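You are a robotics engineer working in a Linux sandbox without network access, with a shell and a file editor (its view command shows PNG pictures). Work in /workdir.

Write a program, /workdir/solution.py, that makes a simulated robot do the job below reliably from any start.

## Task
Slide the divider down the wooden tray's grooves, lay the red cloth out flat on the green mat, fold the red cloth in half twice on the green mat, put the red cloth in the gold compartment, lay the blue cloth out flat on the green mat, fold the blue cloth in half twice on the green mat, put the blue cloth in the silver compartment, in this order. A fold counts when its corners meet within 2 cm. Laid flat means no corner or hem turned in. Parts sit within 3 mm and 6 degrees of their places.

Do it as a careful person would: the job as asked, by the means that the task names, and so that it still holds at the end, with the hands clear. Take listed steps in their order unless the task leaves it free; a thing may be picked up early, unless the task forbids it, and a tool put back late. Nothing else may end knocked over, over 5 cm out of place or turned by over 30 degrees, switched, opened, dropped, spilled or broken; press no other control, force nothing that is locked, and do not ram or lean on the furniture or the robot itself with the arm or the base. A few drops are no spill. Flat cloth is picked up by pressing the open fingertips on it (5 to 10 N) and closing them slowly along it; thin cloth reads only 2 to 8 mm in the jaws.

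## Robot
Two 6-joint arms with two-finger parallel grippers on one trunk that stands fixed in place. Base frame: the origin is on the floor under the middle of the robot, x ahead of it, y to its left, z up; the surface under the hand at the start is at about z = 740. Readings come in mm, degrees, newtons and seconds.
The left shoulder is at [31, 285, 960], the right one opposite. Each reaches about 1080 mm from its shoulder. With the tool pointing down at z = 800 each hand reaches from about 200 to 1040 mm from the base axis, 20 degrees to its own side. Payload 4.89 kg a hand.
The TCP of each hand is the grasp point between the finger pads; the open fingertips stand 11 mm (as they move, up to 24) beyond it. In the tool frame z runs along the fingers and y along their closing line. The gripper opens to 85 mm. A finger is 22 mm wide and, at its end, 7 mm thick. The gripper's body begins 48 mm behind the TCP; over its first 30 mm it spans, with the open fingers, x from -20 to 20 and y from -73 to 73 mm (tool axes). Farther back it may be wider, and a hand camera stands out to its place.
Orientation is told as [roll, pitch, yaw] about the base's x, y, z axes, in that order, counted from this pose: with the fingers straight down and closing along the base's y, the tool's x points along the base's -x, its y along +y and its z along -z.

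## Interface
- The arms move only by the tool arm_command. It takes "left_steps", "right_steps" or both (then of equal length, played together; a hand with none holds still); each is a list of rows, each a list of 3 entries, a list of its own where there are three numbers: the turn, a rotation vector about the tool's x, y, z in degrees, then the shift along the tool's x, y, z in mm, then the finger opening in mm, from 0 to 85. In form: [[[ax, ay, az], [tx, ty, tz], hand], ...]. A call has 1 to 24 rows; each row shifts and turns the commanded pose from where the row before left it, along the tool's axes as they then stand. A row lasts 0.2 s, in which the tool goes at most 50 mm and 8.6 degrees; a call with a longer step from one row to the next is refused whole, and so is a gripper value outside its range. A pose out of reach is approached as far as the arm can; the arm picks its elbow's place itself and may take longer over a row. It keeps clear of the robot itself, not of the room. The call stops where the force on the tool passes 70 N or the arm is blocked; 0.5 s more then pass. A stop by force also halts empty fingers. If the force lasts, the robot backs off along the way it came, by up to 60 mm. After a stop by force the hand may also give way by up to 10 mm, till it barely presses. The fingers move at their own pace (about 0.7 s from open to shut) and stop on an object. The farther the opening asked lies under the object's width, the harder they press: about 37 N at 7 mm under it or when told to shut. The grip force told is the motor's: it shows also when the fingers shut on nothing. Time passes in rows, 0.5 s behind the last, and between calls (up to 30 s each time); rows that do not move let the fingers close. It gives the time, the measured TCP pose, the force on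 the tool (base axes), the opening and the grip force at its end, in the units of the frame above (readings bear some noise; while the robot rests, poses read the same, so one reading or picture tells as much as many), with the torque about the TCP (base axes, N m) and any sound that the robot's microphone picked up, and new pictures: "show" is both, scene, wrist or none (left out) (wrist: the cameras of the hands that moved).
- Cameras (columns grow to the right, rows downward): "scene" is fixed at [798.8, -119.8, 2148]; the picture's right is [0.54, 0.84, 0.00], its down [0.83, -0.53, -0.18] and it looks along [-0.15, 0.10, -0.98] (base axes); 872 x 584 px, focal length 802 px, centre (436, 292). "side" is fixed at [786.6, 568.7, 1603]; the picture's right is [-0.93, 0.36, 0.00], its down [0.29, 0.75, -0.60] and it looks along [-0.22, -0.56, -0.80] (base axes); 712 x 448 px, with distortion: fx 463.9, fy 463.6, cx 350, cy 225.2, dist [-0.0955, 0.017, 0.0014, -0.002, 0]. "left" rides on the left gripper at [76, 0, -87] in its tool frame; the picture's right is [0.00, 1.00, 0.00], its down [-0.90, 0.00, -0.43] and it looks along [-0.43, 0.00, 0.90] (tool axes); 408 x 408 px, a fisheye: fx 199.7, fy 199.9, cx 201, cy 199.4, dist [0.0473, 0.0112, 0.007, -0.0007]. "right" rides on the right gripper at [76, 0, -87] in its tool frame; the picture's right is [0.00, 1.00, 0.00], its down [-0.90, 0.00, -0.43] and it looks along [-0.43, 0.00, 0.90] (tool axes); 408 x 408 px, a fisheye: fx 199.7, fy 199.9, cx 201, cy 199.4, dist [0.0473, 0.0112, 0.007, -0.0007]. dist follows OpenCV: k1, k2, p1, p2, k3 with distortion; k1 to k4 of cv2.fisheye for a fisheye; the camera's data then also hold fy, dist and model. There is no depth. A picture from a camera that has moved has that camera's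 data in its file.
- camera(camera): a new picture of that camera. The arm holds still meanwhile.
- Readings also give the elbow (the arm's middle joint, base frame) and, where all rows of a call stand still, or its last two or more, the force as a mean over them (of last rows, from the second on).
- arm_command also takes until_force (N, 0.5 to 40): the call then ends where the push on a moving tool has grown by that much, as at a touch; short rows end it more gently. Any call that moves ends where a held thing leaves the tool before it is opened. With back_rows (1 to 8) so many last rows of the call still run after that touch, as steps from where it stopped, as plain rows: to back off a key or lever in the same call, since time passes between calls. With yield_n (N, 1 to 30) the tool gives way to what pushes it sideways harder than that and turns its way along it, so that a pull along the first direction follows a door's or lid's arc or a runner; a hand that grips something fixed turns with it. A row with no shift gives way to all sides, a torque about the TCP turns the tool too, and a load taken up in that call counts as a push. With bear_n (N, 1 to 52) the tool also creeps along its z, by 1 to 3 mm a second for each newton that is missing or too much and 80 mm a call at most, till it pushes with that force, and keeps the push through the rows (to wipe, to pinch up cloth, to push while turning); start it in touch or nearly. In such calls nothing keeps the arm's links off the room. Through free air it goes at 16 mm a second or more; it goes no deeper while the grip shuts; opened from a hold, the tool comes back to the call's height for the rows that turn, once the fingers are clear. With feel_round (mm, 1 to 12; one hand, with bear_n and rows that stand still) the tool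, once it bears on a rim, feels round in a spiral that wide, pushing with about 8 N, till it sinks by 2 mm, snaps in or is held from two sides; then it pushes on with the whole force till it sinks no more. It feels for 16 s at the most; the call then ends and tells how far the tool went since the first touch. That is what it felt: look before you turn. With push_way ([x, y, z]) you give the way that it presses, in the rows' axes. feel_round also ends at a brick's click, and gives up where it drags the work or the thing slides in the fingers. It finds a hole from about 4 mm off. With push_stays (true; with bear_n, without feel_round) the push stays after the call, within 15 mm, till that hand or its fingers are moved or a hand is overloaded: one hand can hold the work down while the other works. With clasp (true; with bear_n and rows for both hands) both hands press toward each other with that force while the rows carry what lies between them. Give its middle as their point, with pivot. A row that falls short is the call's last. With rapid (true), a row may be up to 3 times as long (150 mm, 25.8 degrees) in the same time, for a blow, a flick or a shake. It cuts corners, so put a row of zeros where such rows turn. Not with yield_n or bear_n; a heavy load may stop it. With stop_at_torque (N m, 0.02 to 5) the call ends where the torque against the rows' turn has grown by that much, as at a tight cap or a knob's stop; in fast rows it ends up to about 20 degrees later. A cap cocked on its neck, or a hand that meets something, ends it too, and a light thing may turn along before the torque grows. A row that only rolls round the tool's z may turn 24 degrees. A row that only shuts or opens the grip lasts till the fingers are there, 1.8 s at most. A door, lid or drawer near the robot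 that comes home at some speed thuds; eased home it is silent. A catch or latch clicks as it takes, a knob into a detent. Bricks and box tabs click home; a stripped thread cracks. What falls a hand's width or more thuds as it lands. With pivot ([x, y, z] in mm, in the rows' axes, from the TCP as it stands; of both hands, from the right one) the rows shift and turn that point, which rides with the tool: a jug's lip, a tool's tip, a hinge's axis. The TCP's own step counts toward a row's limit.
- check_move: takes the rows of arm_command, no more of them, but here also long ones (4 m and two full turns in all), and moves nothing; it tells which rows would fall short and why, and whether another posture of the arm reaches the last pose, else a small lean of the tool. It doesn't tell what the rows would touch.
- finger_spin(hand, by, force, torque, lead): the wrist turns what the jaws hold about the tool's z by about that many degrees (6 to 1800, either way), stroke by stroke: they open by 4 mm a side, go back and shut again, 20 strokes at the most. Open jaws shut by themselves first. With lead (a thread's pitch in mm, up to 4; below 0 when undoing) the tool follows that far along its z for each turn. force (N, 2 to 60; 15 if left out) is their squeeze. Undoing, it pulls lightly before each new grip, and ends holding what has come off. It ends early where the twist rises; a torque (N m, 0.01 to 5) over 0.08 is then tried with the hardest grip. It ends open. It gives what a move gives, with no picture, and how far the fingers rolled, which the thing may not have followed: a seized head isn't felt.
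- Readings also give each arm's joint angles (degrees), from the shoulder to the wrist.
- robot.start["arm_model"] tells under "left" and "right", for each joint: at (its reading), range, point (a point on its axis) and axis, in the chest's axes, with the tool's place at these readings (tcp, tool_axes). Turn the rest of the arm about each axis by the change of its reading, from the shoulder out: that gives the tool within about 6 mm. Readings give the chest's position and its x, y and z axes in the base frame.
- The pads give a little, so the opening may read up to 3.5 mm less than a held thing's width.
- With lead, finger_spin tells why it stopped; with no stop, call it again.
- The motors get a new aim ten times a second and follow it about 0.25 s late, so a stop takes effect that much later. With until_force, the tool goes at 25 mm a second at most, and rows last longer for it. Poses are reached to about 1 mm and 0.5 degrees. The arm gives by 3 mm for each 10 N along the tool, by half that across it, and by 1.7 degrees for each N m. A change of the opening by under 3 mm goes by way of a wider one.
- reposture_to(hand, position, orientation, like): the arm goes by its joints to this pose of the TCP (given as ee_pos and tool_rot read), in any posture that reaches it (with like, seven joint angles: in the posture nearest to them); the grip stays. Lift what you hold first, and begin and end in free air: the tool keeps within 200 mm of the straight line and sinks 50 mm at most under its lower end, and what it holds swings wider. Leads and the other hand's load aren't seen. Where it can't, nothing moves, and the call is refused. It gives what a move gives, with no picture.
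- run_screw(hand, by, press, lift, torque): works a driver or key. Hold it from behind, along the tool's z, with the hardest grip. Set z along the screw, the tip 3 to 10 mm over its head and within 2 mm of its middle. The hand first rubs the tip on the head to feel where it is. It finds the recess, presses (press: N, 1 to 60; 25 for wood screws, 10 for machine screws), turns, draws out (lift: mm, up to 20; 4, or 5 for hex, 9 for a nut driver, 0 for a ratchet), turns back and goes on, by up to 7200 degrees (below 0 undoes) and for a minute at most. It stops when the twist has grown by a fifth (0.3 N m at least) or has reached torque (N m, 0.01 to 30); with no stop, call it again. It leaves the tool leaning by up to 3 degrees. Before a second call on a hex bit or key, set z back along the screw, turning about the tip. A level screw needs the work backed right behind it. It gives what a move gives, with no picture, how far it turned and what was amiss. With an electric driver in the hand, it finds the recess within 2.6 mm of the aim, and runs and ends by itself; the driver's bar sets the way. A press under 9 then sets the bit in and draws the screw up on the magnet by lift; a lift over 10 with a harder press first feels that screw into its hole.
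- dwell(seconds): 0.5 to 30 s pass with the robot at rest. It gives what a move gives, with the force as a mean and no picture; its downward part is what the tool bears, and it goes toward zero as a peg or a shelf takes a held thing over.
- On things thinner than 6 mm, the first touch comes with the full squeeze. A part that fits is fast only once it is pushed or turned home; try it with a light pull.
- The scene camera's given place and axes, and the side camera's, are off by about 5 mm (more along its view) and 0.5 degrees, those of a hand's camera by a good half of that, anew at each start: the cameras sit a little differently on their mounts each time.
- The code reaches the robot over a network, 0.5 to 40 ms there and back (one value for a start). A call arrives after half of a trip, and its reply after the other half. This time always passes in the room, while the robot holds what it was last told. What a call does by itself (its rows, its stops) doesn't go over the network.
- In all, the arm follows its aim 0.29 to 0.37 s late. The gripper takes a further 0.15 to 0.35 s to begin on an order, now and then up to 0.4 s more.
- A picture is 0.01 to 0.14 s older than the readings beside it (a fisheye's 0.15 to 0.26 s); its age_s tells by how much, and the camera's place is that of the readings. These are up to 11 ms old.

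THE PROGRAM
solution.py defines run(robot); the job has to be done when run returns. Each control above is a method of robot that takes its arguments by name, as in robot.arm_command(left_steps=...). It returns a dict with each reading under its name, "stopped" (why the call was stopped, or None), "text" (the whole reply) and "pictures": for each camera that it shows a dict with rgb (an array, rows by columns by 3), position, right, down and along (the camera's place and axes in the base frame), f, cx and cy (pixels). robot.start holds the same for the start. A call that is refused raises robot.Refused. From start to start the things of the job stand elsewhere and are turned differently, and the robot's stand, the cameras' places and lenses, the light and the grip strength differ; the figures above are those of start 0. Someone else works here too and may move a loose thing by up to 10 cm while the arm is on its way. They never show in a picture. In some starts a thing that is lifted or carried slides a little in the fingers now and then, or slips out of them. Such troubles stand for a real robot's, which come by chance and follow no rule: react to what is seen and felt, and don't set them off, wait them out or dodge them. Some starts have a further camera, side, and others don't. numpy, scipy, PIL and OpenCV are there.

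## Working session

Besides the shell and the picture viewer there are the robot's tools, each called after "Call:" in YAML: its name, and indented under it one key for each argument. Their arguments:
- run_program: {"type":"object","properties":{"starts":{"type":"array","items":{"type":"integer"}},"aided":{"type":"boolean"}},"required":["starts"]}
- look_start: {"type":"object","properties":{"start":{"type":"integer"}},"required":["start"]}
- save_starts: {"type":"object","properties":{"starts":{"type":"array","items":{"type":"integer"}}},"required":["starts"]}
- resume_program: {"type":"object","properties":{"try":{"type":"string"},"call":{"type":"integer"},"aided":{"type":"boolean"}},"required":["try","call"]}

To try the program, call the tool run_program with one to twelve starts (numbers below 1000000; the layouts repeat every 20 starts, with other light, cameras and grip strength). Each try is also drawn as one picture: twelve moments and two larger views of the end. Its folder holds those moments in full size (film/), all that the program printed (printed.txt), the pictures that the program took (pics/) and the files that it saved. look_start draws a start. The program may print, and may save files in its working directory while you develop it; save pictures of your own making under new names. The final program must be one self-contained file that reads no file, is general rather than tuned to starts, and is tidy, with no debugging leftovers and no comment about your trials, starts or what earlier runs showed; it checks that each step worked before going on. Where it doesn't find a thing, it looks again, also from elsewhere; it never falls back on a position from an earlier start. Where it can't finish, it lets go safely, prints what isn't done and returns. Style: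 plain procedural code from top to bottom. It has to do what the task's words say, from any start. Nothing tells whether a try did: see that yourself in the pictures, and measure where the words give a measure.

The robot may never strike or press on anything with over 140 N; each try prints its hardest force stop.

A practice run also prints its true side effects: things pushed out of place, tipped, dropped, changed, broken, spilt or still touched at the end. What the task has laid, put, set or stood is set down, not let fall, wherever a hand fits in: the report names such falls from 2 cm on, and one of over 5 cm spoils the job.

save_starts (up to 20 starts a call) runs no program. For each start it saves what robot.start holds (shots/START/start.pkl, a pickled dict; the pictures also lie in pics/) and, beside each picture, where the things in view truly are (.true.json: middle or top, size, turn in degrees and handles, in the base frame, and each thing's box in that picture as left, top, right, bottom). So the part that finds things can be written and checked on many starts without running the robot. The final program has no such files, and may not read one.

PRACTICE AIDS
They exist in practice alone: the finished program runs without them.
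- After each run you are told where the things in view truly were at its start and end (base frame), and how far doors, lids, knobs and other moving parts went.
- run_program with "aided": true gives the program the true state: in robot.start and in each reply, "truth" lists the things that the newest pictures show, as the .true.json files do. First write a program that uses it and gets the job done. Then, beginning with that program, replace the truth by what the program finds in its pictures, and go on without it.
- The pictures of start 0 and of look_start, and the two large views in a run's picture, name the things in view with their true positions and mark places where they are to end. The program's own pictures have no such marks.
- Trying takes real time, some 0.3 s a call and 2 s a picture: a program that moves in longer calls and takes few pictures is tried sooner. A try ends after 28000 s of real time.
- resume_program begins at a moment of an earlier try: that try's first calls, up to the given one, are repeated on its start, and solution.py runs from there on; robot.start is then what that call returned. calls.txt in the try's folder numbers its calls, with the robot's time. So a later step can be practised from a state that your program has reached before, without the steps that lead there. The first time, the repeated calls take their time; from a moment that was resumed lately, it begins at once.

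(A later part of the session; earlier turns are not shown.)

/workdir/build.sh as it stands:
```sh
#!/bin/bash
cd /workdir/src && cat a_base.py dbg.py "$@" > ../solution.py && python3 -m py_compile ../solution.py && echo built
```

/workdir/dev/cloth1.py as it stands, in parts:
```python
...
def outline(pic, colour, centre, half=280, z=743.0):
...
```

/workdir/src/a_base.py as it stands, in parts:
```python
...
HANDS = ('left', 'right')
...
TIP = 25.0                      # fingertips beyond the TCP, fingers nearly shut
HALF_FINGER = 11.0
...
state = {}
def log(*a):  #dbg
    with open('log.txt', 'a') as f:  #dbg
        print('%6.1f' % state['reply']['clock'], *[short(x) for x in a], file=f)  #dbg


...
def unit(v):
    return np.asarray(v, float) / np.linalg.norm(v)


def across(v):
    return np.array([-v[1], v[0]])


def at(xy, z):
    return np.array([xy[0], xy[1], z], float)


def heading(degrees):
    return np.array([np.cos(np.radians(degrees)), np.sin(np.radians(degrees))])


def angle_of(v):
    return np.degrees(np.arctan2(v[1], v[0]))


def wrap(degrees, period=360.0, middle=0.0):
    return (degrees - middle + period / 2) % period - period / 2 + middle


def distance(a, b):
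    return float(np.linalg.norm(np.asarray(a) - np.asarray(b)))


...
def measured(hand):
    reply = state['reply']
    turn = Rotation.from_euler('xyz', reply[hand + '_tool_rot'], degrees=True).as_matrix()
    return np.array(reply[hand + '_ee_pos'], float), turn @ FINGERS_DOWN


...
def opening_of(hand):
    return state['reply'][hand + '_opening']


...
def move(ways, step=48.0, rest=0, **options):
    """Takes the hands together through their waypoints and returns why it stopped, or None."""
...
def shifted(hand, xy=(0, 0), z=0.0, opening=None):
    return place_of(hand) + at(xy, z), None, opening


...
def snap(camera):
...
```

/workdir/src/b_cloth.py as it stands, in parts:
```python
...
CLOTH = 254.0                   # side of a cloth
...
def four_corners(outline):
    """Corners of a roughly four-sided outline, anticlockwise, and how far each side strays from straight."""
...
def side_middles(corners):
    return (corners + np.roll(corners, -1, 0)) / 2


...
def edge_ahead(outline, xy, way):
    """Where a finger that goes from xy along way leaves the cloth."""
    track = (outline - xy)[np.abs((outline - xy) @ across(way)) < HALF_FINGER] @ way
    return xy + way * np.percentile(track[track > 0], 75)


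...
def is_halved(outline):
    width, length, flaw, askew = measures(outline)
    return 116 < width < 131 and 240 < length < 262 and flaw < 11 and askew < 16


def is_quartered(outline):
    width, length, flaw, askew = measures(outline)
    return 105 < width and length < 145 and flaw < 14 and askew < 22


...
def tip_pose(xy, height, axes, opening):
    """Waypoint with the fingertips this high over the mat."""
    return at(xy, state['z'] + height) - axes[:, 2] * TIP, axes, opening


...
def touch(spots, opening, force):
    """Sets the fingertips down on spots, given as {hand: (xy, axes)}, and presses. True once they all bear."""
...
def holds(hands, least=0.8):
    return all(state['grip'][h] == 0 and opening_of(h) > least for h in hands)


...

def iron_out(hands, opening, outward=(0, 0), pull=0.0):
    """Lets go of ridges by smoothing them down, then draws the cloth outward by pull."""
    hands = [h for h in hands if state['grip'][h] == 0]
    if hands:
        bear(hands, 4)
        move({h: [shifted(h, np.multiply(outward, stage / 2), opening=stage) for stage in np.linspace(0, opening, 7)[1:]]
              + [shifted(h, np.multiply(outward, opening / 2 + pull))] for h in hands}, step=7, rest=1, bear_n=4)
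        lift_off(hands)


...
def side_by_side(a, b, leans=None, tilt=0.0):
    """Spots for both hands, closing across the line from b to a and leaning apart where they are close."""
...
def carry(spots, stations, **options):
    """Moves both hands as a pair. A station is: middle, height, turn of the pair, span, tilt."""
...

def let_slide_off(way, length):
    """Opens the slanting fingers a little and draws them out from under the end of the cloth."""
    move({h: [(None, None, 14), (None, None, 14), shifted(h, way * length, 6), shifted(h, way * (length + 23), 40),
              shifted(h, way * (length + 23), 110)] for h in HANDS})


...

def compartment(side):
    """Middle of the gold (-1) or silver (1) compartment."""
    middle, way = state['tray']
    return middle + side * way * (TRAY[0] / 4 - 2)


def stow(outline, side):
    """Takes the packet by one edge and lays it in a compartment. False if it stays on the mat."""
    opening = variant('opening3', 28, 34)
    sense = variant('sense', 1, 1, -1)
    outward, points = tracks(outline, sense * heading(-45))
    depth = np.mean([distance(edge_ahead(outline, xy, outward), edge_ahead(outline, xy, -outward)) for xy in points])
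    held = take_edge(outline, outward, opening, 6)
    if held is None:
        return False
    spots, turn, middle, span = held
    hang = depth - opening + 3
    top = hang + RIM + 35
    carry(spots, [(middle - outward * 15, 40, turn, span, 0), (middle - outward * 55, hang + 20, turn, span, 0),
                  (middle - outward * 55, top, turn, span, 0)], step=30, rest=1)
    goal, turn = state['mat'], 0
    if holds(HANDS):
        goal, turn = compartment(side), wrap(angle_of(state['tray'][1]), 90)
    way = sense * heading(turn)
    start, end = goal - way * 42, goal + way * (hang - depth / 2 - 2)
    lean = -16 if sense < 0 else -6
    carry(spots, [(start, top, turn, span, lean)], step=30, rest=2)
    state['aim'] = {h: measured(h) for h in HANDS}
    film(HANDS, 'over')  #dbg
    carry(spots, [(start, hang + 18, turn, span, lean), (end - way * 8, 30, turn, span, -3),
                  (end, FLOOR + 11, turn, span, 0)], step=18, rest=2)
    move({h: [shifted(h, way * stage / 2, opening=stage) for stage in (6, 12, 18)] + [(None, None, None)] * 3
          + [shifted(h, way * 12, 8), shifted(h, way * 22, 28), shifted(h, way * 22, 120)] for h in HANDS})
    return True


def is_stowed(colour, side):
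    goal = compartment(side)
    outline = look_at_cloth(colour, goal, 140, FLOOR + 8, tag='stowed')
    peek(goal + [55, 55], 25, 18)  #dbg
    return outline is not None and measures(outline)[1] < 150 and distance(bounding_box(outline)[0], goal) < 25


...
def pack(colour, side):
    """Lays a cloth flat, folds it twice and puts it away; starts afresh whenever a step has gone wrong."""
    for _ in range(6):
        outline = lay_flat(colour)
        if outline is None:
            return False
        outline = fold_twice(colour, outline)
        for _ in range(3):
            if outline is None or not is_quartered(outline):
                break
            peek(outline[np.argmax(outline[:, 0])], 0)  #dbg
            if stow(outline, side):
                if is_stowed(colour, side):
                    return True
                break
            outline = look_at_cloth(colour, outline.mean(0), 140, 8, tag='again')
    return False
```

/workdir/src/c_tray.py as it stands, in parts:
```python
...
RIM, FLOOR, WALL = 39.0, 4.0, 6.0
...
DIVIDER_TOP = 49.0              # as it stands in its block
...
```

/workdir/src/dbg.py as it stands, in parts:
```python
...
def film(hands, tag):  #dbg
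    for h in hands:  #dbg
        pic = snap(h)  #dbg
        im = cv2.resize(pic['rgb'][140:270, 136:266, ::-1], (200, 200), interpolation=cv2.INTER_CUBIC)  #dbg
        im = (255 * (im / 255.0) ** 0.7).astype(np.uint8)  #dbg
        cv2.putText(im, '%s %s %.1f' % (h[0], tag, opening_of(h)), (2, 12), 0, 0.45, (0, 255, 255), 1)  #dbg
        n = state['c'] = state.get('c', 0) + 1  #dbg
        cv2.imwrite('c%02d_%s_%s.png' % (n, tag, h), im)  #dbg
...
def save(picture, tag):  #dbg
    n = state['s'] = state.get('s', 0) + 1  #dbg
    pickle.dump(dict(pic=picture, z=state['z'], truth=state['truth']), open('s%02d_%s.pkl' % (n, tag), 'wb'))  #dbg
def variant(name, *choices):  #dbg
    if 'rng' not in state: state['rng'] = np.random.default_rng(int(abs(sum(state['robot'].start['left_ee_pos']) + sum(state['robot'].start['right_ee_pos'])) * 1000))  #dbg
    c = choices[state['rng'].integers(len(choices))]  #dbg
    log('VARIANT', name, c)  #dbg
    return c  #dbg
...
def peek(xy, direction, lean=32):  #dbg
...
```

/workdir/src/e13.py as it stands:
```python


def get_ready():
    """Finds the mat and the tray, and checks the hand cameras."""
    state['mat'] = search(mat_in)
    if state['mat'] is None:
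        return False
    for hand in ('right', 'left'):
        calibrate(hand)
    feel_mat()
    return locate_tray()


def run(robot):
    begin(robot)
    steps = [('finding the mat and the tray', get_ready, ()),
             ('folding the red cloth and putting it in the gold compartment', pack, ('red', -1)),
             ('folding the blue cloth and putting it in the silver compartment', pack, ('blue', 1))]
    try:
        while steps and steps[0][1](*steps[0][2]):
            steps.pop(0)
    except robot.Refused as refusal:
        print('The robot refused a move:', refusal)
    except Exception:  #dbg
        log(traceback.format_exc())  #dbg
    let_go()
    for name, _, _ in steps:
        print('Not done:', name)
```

```bash
cd /workdir; grep -A26 "^def pinch" src/b_cloth_012.py; grep -h -B3 "PINCH" runs/012_start10/log.txt | cut -c1-200 | head -24
```

```text
def pinch(spots, opening, force=7, pinned=None):
    """Gathers a ridge of cloth between the fingers. With pinned, the finger on that side stays where it is."""
    if not touch(spots, opening, force):
        state['missed'] += [xy for xy, _ in spots.values()]
        log('PINCH', 'no touch')  #dbg
        return False
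    stages = np.linspace(opening, 0, int(opening // 5) + 1)[1:]
    ways = {h: [] for h in spots}
    for h, way in ways.items():
        for stage in stages:
            if pinned is not None:
                way.append(shifted(h, pinned * (opening - stage) / 2))
            way.append((None, None, stage))
        way.append((None, None, 0))
    move(ways, bear_n=force)
    if max(opening_of(h) for h in spots) > 3.2:
        move({h: [shifted(h, z=3)] for h in spots}, rest=3)
        weak = [h for h in spots if opening_of(h) > 3.2 and state['reply'][h + '_gripper_force'] < 14]  #dbg
        if weak: move({h: [(None, None, 3.1), (None, None, 0)] for h in weak}, rest=2); log('REGRIP', [(opening_of(h), state['reply'][h + '_gripper_force']) for h in weak])  #dbg
    log('PINCH', [opening_of(h) for h in spots])  #dbg
    if holds(spots):
        return True
    state['missed'] += [spots[h][0] for h in spots if not holds([h])]
    move({h: [(None, None, stage) for stage in (opening / 2, opening)] for h in spots}, bear_n=3)
    lift_off(spots)
    return False

  78.5 move 2 real 3 | r e[-1, -4, -4] p[567.0, -238.2, 766.0] r[0, 0, 42] f[-1, 0, 3] o31.5 g1
  79.6 move 2 real 5 | r e[0, 0, 0] p[567.3, -238.1, 765.7] r[0, 0, 42] f[0, 0, 8] o31.9 g1
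  83.1 move 7 real 22 | r e[1, 0, 2] p[568.0, -238.1, 767.3] r[0, 0, 42] f[0, 0, 7] o1.6 g39
  83.1 PINCH [1.6]
--
 117.4 move 4 real 6 | l e[0, 0, -3] p[527.2, 12.5, 767.1] r[0, 0, -32] f[1, 1, 1] o1.9 g39 | r e[0, 0, -2] p[716.8, -105.8, 768.1] r[0, 0, 148] f[1, 0, 3] o6.8 g5
 119.9 move 4 real 9 | r e[0, 0, -3] p[716.3, -105.7, 767.0] r[0, 0, 148] f[0, 0, 0] o1.6 g38
 119.9 REGRIP [[1.6, 38.3]]
 119.9 PINCH [1.9, 1.6]
--
 156.2 move 4 real 2 | l e[1, 1, -4] p[639.5, 116.2, 766.4] r[0, 0, -96] f[0, 2, 3] o28.1 g1 | r e[1, 2, -2] p[617.5, -104.5, 768.0] r[0, 0, 84] f[0, 0, 0] o27.6 g0
 157.3 move 2 real 2 | l e[1, 1, -4] p[639.5, 116.2, 766.3] r[0, 0, -96] f[-1, 0, 7] o28.1 g1 | r e[1, 1, -4] p[617.7, -104.6, 766.3] r[0, 0, 84] f[-1, 0, 6] o27.6 g0
 159.7 move 6 real 7 | l e[0, 0, 0] p[639.8, 115.7, 766.7] r[0, 0, -96] f[-1, 0, 8] o1.3 g39 | r e[0, 0, 0] p[618.2, -104.1, 766.8] r[0, 0, 84] f[-1, 2, 6] o1.7 g39
 159.7 PINCH [1.3, 1.7]
--
 180.7 move 4 real 3 | l e[0, 1, 1] p[545.8, 102.6, 770.5] r[0, 0, -58] f[-1, 0, 1] o28.1 g0 | r e[2, -1, 0] p[669.6, -95.7, 770.2] r[0, 0, 122] f[0, -1, 0] o28.4 g0
 181.8 move 2 real 3 | l e[0, 1, -3] p[545.8, 102.6, 767.3] r[0, 0, -58] f[0, 1, 5] o28.1 g0 | r e[3, 0, -3] p[670.0, -95.3, 767.0] r[0, 0, 122] f[-2, -1, 6] o28.4 g0
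 186.1 move 6 real 15 | l e[0, 0, 0] p[545.8, 102.3, 767.2] r[0, 0, -58] f[1, -1, 6] o1.6 g39 | r e[0, 0, 0] p[669.8, -95.7, 767.4] r[0, 0, 122] f[-2, 0, 8] o1.8 g38
 186.1 PINCH [1.6, 1.8]
--
 208.3 move 2 real 3 | l e[0, 0, -3] p[569.6, 142.1, 767.1] r[0, 0, -82] f[1, 0, 0] o28.0 g0 | r e[0, 1, -4] p[597.8, -83.1, 766.2] r[0, 0, 98] f[-2, 0, 5] o27.8 g1
 209.4 move 2 real 3 | l e[0, 0, -1] p[570.0, 142.1, 766.3] r[0, 0, -82] f[-2, 2, 10] o28.0 g0 | r e[0, 0, 0] p[597.8, -83.1, 766.1] r[0, 0, 98] f[-1, -1, 7] o27.8 g0
 213.9 move 6 real 16 | l e[0, 0, 0] p[570.3, 141.6, 766.8] r[0, 0, -82] f[0, -1, 6] o1.7 g38 | r e[0, 0, 0] p[597.6, -82.8, 766.6] r[0, 0, 98] f[-2, 0, 7] o2.0 g39
 213.9 PINCH [1.7, 2.0]
```

```bash
cd /workdir/src; cp b_cloth.py b_cloth_015.py; python3 - <<'E'
s=open('b_cloth.py').read()
s=s.replace('''    """Waypoint with the fingertips this high over the mat."""
    return at(xy, state['z'] + height) - axes[:, 2] * TIP, axes, opening
''','''    """Waypoint with the fingertips this high over the mat."""
    return at(xy, state['z'] + height + HALF_FINGER * abs(axes[2, 0])) - axes[:, 2] * TIP, axes, opening
''')
old=s[s.index("def pinch("):s.index("def iron_out(")]
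new='''def squeeze(hands):
    """Shuts the fingers anew where they have come to rest with little force."""
    for wider in (4.5, 6, 7.5):
        weak = [h for h in hands if holds([h]) and state['reply'][h + '_gripper_force'] < 13]
        if weak:
            before = [(opening_of(h), state['reply'][h + '_gripper_force']) for h in weak]  #dbg
            move({h: [(None, None, max(wider, opening_of(h) - 1))] for h in weak}, rest=1)
            move({h: [(None, None, 0)] for h in weak}, rest=1)
            log('SQUEEZE', wider, before, [(opening_of(h), state['reply'][h + '_gripper_force']) for h in weak])  #dbg


def pinch(spots, opening, force=7, pinned=(0, 0)):
    """Gathers a ridge of cloth between the fingers. The finger on the side of pinned stays where it is."""
    if not touch(spots, opening, force):
        state['missed'] += [xy for xy, _ in spots.values()]
        log('PINCH', 'no touch')  #dbg
        return False
    log('MOMENT', [(state['reply'][h + '_moment'], state['reply'][h + '_wrist_force']) for h in spots])  #dbg
    last = variant('last', 5.5, 12)
    stages = [*np.linspace(opening, last, round((opening - last) / 5.5) + 1)[1:], 0]
    move({h: [shifted(h, np.multiply(pinned, (opening - stage) / 2), opening=stage) for stage in stages]
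          for h in spots}, rest=2, bear_n=force)
    if max(opening_of(h) for h in spots) > 3.2:
        move({h: [shifted(h, z=3)] for h in spots}, rest=3)
    squeeze(spots)
    log('PINCH', [opening_of(h) for h in spots], [round(state['reply'][h + '_gripper_force']) for h in spots])  #dbg
    state['missed'] += [spots[h][0] for h in spots if not holds([h])]
    return holds(spots)


'''
s=s.replace(old,new)
old=s[s.index("def let_slide_off("):s.index("def compartment(")]
new='''def cross_line(outline, along):
    """The middles of the two opposite sides of a four-sided outline, the one towards along first."""
    middles = side_middles(four_corners(outline)[0])
    k = np.argmax(middles @ along)
    return middles[k], middles[k - 2]


def fold(spots, opening, new_turn):
    """Lifts the pinched middle line so that both halves hang, and draws them down onto the mat."""
    a, b = (spots[h][0] for h in HANDS)
    middle, span, turn = (a + b) / 2, distance(a, b) - 1, angle_of(a - b) - 90
    way, hang = -heading(new_turn), (CLOTH - opening) / 2
    end = state['mat'] + way * (CLOTH / 4 - opening / 2)
    start = end - way * (hang + 75)
    carry(spots, [(middle, 40, turn, span, 0)], step=35, rest=new_turn == 0)
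    if new_turn == 0: film(HANDS, 'lifted'); save(snap('left'), 'lifted')  #dbg
    carry(spots, [(middle, hang + 20, turn, span, 0), (start, hang + 20, new_turn, span, 0)], step=35, rest=1)
    carry(spots, [(start + way * 45, hang - 3, new_turn, span, -8), (end - way * 30, 25, new_turn, span, -34),
                  (end, 11 + 3 * (new_turn == 0), new_turn, span, -38)], step=25, rest=1)
    move({h: [(None, None, 14), (None, None, 14), shifted(h, way * (opening / 2 + 8), 6),
              shifted(h, way * (opening / 2 + 31), 40), shifted(h, way * (opening / 2 + 31), 110)] for h in HANDS})


def fold_once(outline):
    """Halves the cloth, leaving the lower half a little wider so that a finger can reach it."""
    opening = 40
    a, b = cross_line(outline, heading(90))
    along = unit(a - b)
    aside = -across(along) * variant('shift1', 5, 8)
    spots, _ = side_by_side(a - along * 14 + aside, b + along * 14 + aside)
    if not pinch(spots, opening):
        return iron_out(HANDS, opening)
    fold(spots, opening, 45)


def fold_again(outline):
    """Halves the strip. The left hand leans, so that its fingertips bear on the margin of the lower layer."""
    opening = variant('opening2', 34, 42)
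    a, b = cross_line(outline, heading(45))
    along = unit(a - b)
    middle = (a + b) / 2 - across(along) * 2.5
    a, b = (np.mean([edge_ahead(outline, middle + across(along) * side * opening / 2, way) for side in (-1, 1)], 0)
            for way in (along, -along))
    lean = variant('lean', 20, 30)
    inset = variant('inset', 0, 3)
    spots, _ = side_by_side(a - along * (inset + HALF_FINGER * np.cos(np.radians(lean))), b + along * 13, (lean, 6))
    log('EDGE', a, along)  #dbg
    if not pinch(spots, opening):
        return iron_out(HANDS, opening)
    film(HANDS, 'pinched')  #dbg
    fold(spots, opening, 0)


'''
s=s.replace(old,new)
old=s[s.index("def stow("):s.index("def is_stowed(")]
new='''def stow(outline, side):
    """Takes the packet by its crease and draws it over the rim into a compartment. False if it stays on the mat."""
    opening = variant('opening3', 28, 34)
    near, far = cross_line(outline, heading(180))
    outward, depth = unit(near - far), distance(near, far)
    a, b = cross_line(outline, heading(90))
    a, b = (edge_ahead(outline, xy, outward) - outward * (opening / 2 - 3)
            for xy in (a + unit(b - a) * 17, b + unit(a - b) * 15))
    spots, turn = side_by_side(a, b, (10, 10), -variant('tilt3', 3, 6))
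    if not pinch(spots, opening, 8, -outward):
        return iron_out(HANDS, opening, outward)
    film(HANDS, 'crease')  #dbg
    middle, span, hang = (a + b) / 2 - outward * opening / 2, distance(a, b), depth - opening + 3
    top = hang + DIVIDER_TOP + 20
    carry(spots, [(middle - outward * 15, 40, turn, span, 0), (middle - outward * 55, hang + 20, turn, span, 0),
                  (middle - outward * 55, top, turn, span, 0)], step=30, rest=1)
    goal, turn = state['mat'], 0
    if holds(HANDS):
        goal, turn = compartment(side), wrap(angle_of(state['tray'][1]), 90)
    way = -heading(turn)
    if variant('path', 'rim', 'rim', 'plumb') == 'rim':
        stations = [(-115, top), (-70, hang + RIM - 22), (-5, 55)]
    else:
        stations = [(-62, top), (-62, hang + 12), (-35, hang - 12), (15, 35)]
    stations.append((hang - depth / 2 + 2, FLOOR + 12))
    carry(spots, [(goal + way * stations[0][0], top, turn, span, 0)], step=30, rest=2)
    state['aim'] = {h: measured(h) for h in HANDS}
    film(HANDS, 'over')  #dbg
    carry(spots, [(goal + way * run, height, turn, span, 0) for run, height in stations[1:]], step=16, rest=2)
    move({h: [shifted(h, way * stage / 2, opening=stage) for stage in (10, 16, 22)] + [(None, None, None)] * 3
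          + [shifted(h, way * 13, 10), shifted(h, way * 22, 32), shifted(h, way * 22, 120)] for h in HANDS})
    return True


'''
s=s.replace(old,new)
s=s.replace("return 116 < width < 131 and","return 116 < width < 138 and")
s=s.replace("return 105 < width and length < 145 and flaw < 14 and askew < 22","return 105 < width and length < 150 and flaw < 16 and askew < 25")
s=s.replace("            peek(outline[np.argmax(outline[:, 0])], 0)  #dbg","            peek(outline[np.argmax(outline @ [1, 1])], 35)  #dbg")
open('b_cloth.py','w').write(s)
E
sed -i 's/^BUDGET = .*/BUDGET = 500  #dbg/' dbg.py
cd ..; ./build.sh c_tray.py b_cloth.py e13.py; cat mock.py; R=runs/012_start10; python3 mock.py 0 $R/v01.pkl $R/v02.pkl $R/v17.pkl $R/v18.pkl $R/v19.pkl $R/v19.pkl $R/v20.pkl | cut -c1-220 | head -70
```

```text
built
"""Kinematic stand-in: catches coding errors only. usage: mock.py start pkl..."""
import sys,os,pickle,json,glob,numpy as np,inspect,importlib.util,shutil
from scipy.spatial.transform import Rotation as Rot
F=np.diag([-1.,1,-1])
class Refused(Exception): pass
class Robot:
    Refused=Refused
    def __init__(s,k,files):
        s.start=pickle.load(open(f'/workdir/shots/{k}/start.pkl','rb')); s.files=files; s.t=0
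        j=json.load(open(glob.glob(f'/workdir/shots/{k}/pics/*scene.true.json')[0]))
        s.start['truth']=j if isinstance(j,list) else j.get('things',j)
        s.p={h:np.array(s.start[h+'_ee_pos']) for h in('left','right')}; s.R={h:F.copy() for h in s.p}; s.g={h:85. for h in s.p}; s.last=s.start['pictures']['left']
    def reply(s):
        r=dict(clock=s.t,stopped=None,text='',pictures={})
        for h in s.p:
            r.update({h+'_ee_pos':s.p[h].tolist(),h+'_tool_rot':Rot.from_matrix(s.R[h]@F).as_euler('xyz',degrees=True).tolist(),h+'_opening':max(s.g[h],1.8),h+'_gripper_force':40.,h+'_wrist_force':[0,0,7],h+'_moment':[0,0,0]})
        return r
    def arm_command(s,left_steps=None,right_steps=None,**kw):
        assert not(left_steps and right_steps) or len(left_steps)==len(right_steps)
        for h,rows in(('left',left_steps),('right',right_steps)):
            assert rows is None or 0<len(rows)<=24
            for w,t,g in rows or []:
                k=3 if kw.get('rapid') else 1
                assert np.linalg.norm(w)<=8.6*k and np.linalg.norm(t)<=50*k and 0<=g<=85,(w,t,g)
                json.dumps([w,t,g,kw])
                s.p[h]=s.p[h]+s.R[h]@t; s.R[h]=s.R[h]@Rot.from_rotvec(np.radians(w)).as_matrix(); s.g[h]=g
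                if s.p[h][2]<755 and 'until_force' not in kw: print('LOW',h,s.p[h])
        s.t+=.2*len(left_steps or right_steps)+.5
        names=[f.function for f in inspect.stack()[:4]]
        r=s.reply()
        if 'feel_mat' in names and 'until_force' in kw: s.p['left'][2]=763.5; r=s.reply(); r['stopped']='force'
        if kw.get('until_force')==12: s.p['left'][2]+=6; r=s.reply(); r['stopped']='force'
        return r
    def check_move(s,**kw): return dict(text='all rows can be reached',stopped=None)
    def dwell(s,seconds): return s.reply()
    def camera(s,camera):
        names=[f.function for f in inspect.stack()[:6]]
        if camera in('scene','side'): return dict(pictures={camera:s.start['pictures'][camera]},text='',stopped=None)
        if any(n.startswith('look_at_cloth') for n in names) and s.files: s.last=pickle.load(open(s.files.pop(0),'rb'))['pic']
        else:
            for n,f in (('search','s01_search_mat_in'),('locate_tray','s03_tray'),('pick_divider','s07_divider'),('insert_divider','s08_hover'),('divider_seated','s09_final')):
                if n in names: s.last=pickle.load(open(f'/workdir/runs/011_start0/{f}.pkl','rb'))['pic']; break
        return dict(pictures={camera:dict(s.last)},text='',stopped=None)
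files=[os.path.abspath(f) for f in sys.argv[2:]]
shutil.rmtree('/tmp/mock',ignore_errors=True); os.makedirs('/tmp/mock'); os.chdir('/tmp/mock')
spec=importlib.util.spec_from_file_location('sol','/workdir/solution.py'); m=importlib.util.module_from_spec(spec); spec.loader.exec_module(m)
pk=m.pack; m.pack=lambda c,sd: pk(os.environ.get('COLOUR',c),sd)
m.run(Robot(int(sys.argv[1]),files))
if os.path.exists('log.txt'): print(''.join(l[:170].rstrip()+'\n' for l in open('log.txt') if ' move ' not in l))
Not done: folding the blue cloth and putting it in the silver compartment
   2.1 SEARCH mat_in left 0 [614.5, 13.0]
   5.0 MOUNT right [1.7, -0.7, -4.3]
   7.9 MOUNT left [1.7, -0.7, -4.3]
  13.1 MAT Z 740.6
  16.1 TRAY SCORE 0.9990000128746033
  16.1 SEARCH tray_in left 0 [[612.0, 334.0], [1.0, 0.0]]
  19.2 TRAY [612.8, 331.5] 0.113 [353.7, 178.8]
  19.2 LABELS [5.3, 4.1]
  22.1 LOOK 1 it0 top 800.0
  25.0 SEARCH cloth_in left 0 [549.1, -295.0]
  27.9 LOOK 2 pile area 13024.1 box [141.7, 139.5] mid [541.5, -292.9] top 800.0
  27.9 FLAW 99 0.202
  27.9 HEM None
  32.7 MOMENT [[[0, 0, 0], [0, 0, 7]]]
  32.7 VARIANT last 12
  34.6 PINCH [1.8] [40]
  48.7 LOOK 3 it1 area 65385.7 box [263.1, 257.2] mid [587.1, 26.2] top 800.0
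  48.7 UNEVEN blunt [3.2, 3.2, 3.1, 5.7] stray [1.8, 2.2, 2.9, 1.6] short [-1.2, -5.4, -2.6, -10.5, -5.8, -5.3] askew 2.3
  48.7 FLAW 8.0 1.0
  48.7 VARIANT shift1 8
  53.6 MOMENT [[[0, 0, 0], [0, 0, 7]], [[0, 0, 0], [0, 0, 7]]]
  53.6 VARIANT last 12
  55.7 PINCH [1.8, 1.8] [40, 40]
  68.2 LOOK 4 once area 33400.1 box [264.9, 133.7] mid [611.8, 20.4] top 800.0
  68.2 MEASURES 128.6 260.1 stray [2.8, 2.6, 2.0, 2.5] blunt [4.6, 3.1, 5.6, 1.1] askew 4.7 sides [260.1, 133.0, 260.2, 124.3]
  68.2 VARIANT opening2 42
  68.2 VARIANT lean 20
  68.2 VARIANT inset 3
  68.2 EDGE [658.8, 65.1] [0.695, 0.719]
  73.3 MOMENT [[[0, 0, 0], [0, 0, 7]], [[0, 0, 0], [0, 0, 7]]]
  73.3 VARIANT last 12
  75.4 PINCH [1.8, 1.8] [40, 40]
  86.9 LOOK 5 after area 17891.4 box [139.9, 137.3] mid [614.8, 9.3] top 800.0
  86.9 MEASURES 132.8 135.7 stray [0.8, 3.3, 8.3, 4.9] blunt [6.6, 2.2, 4.7, 10.3] askew 0.541 sides [130.5, 137.2, 141.1, 128.6]
  88.2 LOOK 6 again area 17066.3 box [136.7, 134.3] mid [614.1, 9.7] top 800.0
  88.2 MEASURES 129.6 132.7 stray [0.8, 3.2, 8.2, 4.3] blunt [6.4, 2.1, 4.4, 10.2] askew 0.945 sides [127.6, 134.0, 138.0, 125.4]
  88.2 MEASURES 129.6 132.7 stray [0.8, 3.2, 8.2, 4.3] blunt [6.4, 2.1, 4.4, 10.2] askew 0.945 sides [127.6, 134.0, 138.0, 125.4]
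  92.4 VARIANT opening3 34
  92.4 VARIANT tilt3 6
  96.9 MOMENT [[[0, 0, 0], [0, 0, 7]], [[0, 0, 0], [0, 0, 7]]]
  96.9 VARIANT last 12
  98.8 PINCH [1.8, 1.8] [40, 40]
 100.9 VARIANT path plumb
 114.1 LOOK 7 stowed area 15660.1 box [140.2, 126.6] mid [531.6, 334.6] top 800.0
 119.5 MEASURES 120.1 131.5 stray [4.2, 5.3, 5.5, 6.4] blunt [5.9, 0.9, 4.9, 7.5] askew 4.8 sides [129.8, 121.3, 133.2, 118.9]
 123.2 LOOK 8 it0 top 794.0
 126.1 SEARCH cloth_in left 0 [719.0, -299.4]
 129.0 LOOK 9 pile area 15170.3 box [140.2, 139.1] mid [722.1, -312.1] top 794.0
 129.0 FLAW 99 0.235
 129.0 HEM None
 133.4 MOMENT [[[0, 0, 0], [0, 0, 7]]]
 133.4 VARIANT last 5.5
 135.5 PINCH [1.8] [40]
 150.4 LOOK 10 it1 top 794.0
 153.3 SEARCH cloth_in left 0 [719.0, -299.4]
 156.2 LOOK 11 pile area 15170.3 box [140.2, 139.1] mid [722.1, -312.1] top 794.0
 156.2 FLAW 99 0.235
 156.2 HEM None
 161.0 MOMENT [[[0, 0, 0], [0, 0, 7]]]
 161.0 VARIANT last 5.5
 163.1 PINCH [1.8] [40]
 177.6 LOOK 12 it2 top 794.0
 180.5 SEARCH cloth_in left 0 [719.0, -299.4]
 183.4 LOOK 13 pile area 15170.3 box [140.2, 139.1] mid [722.1, -312.1] top 794.0
 183.4 FLAW 99 0.235
 183.4 HEM None
 187.4 MOMENT [[[0, 0, 0], [0, 0, 7]]]
 187.4 VARIANT last 5.5
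 189.5 PINCH [1.8] [40]
```

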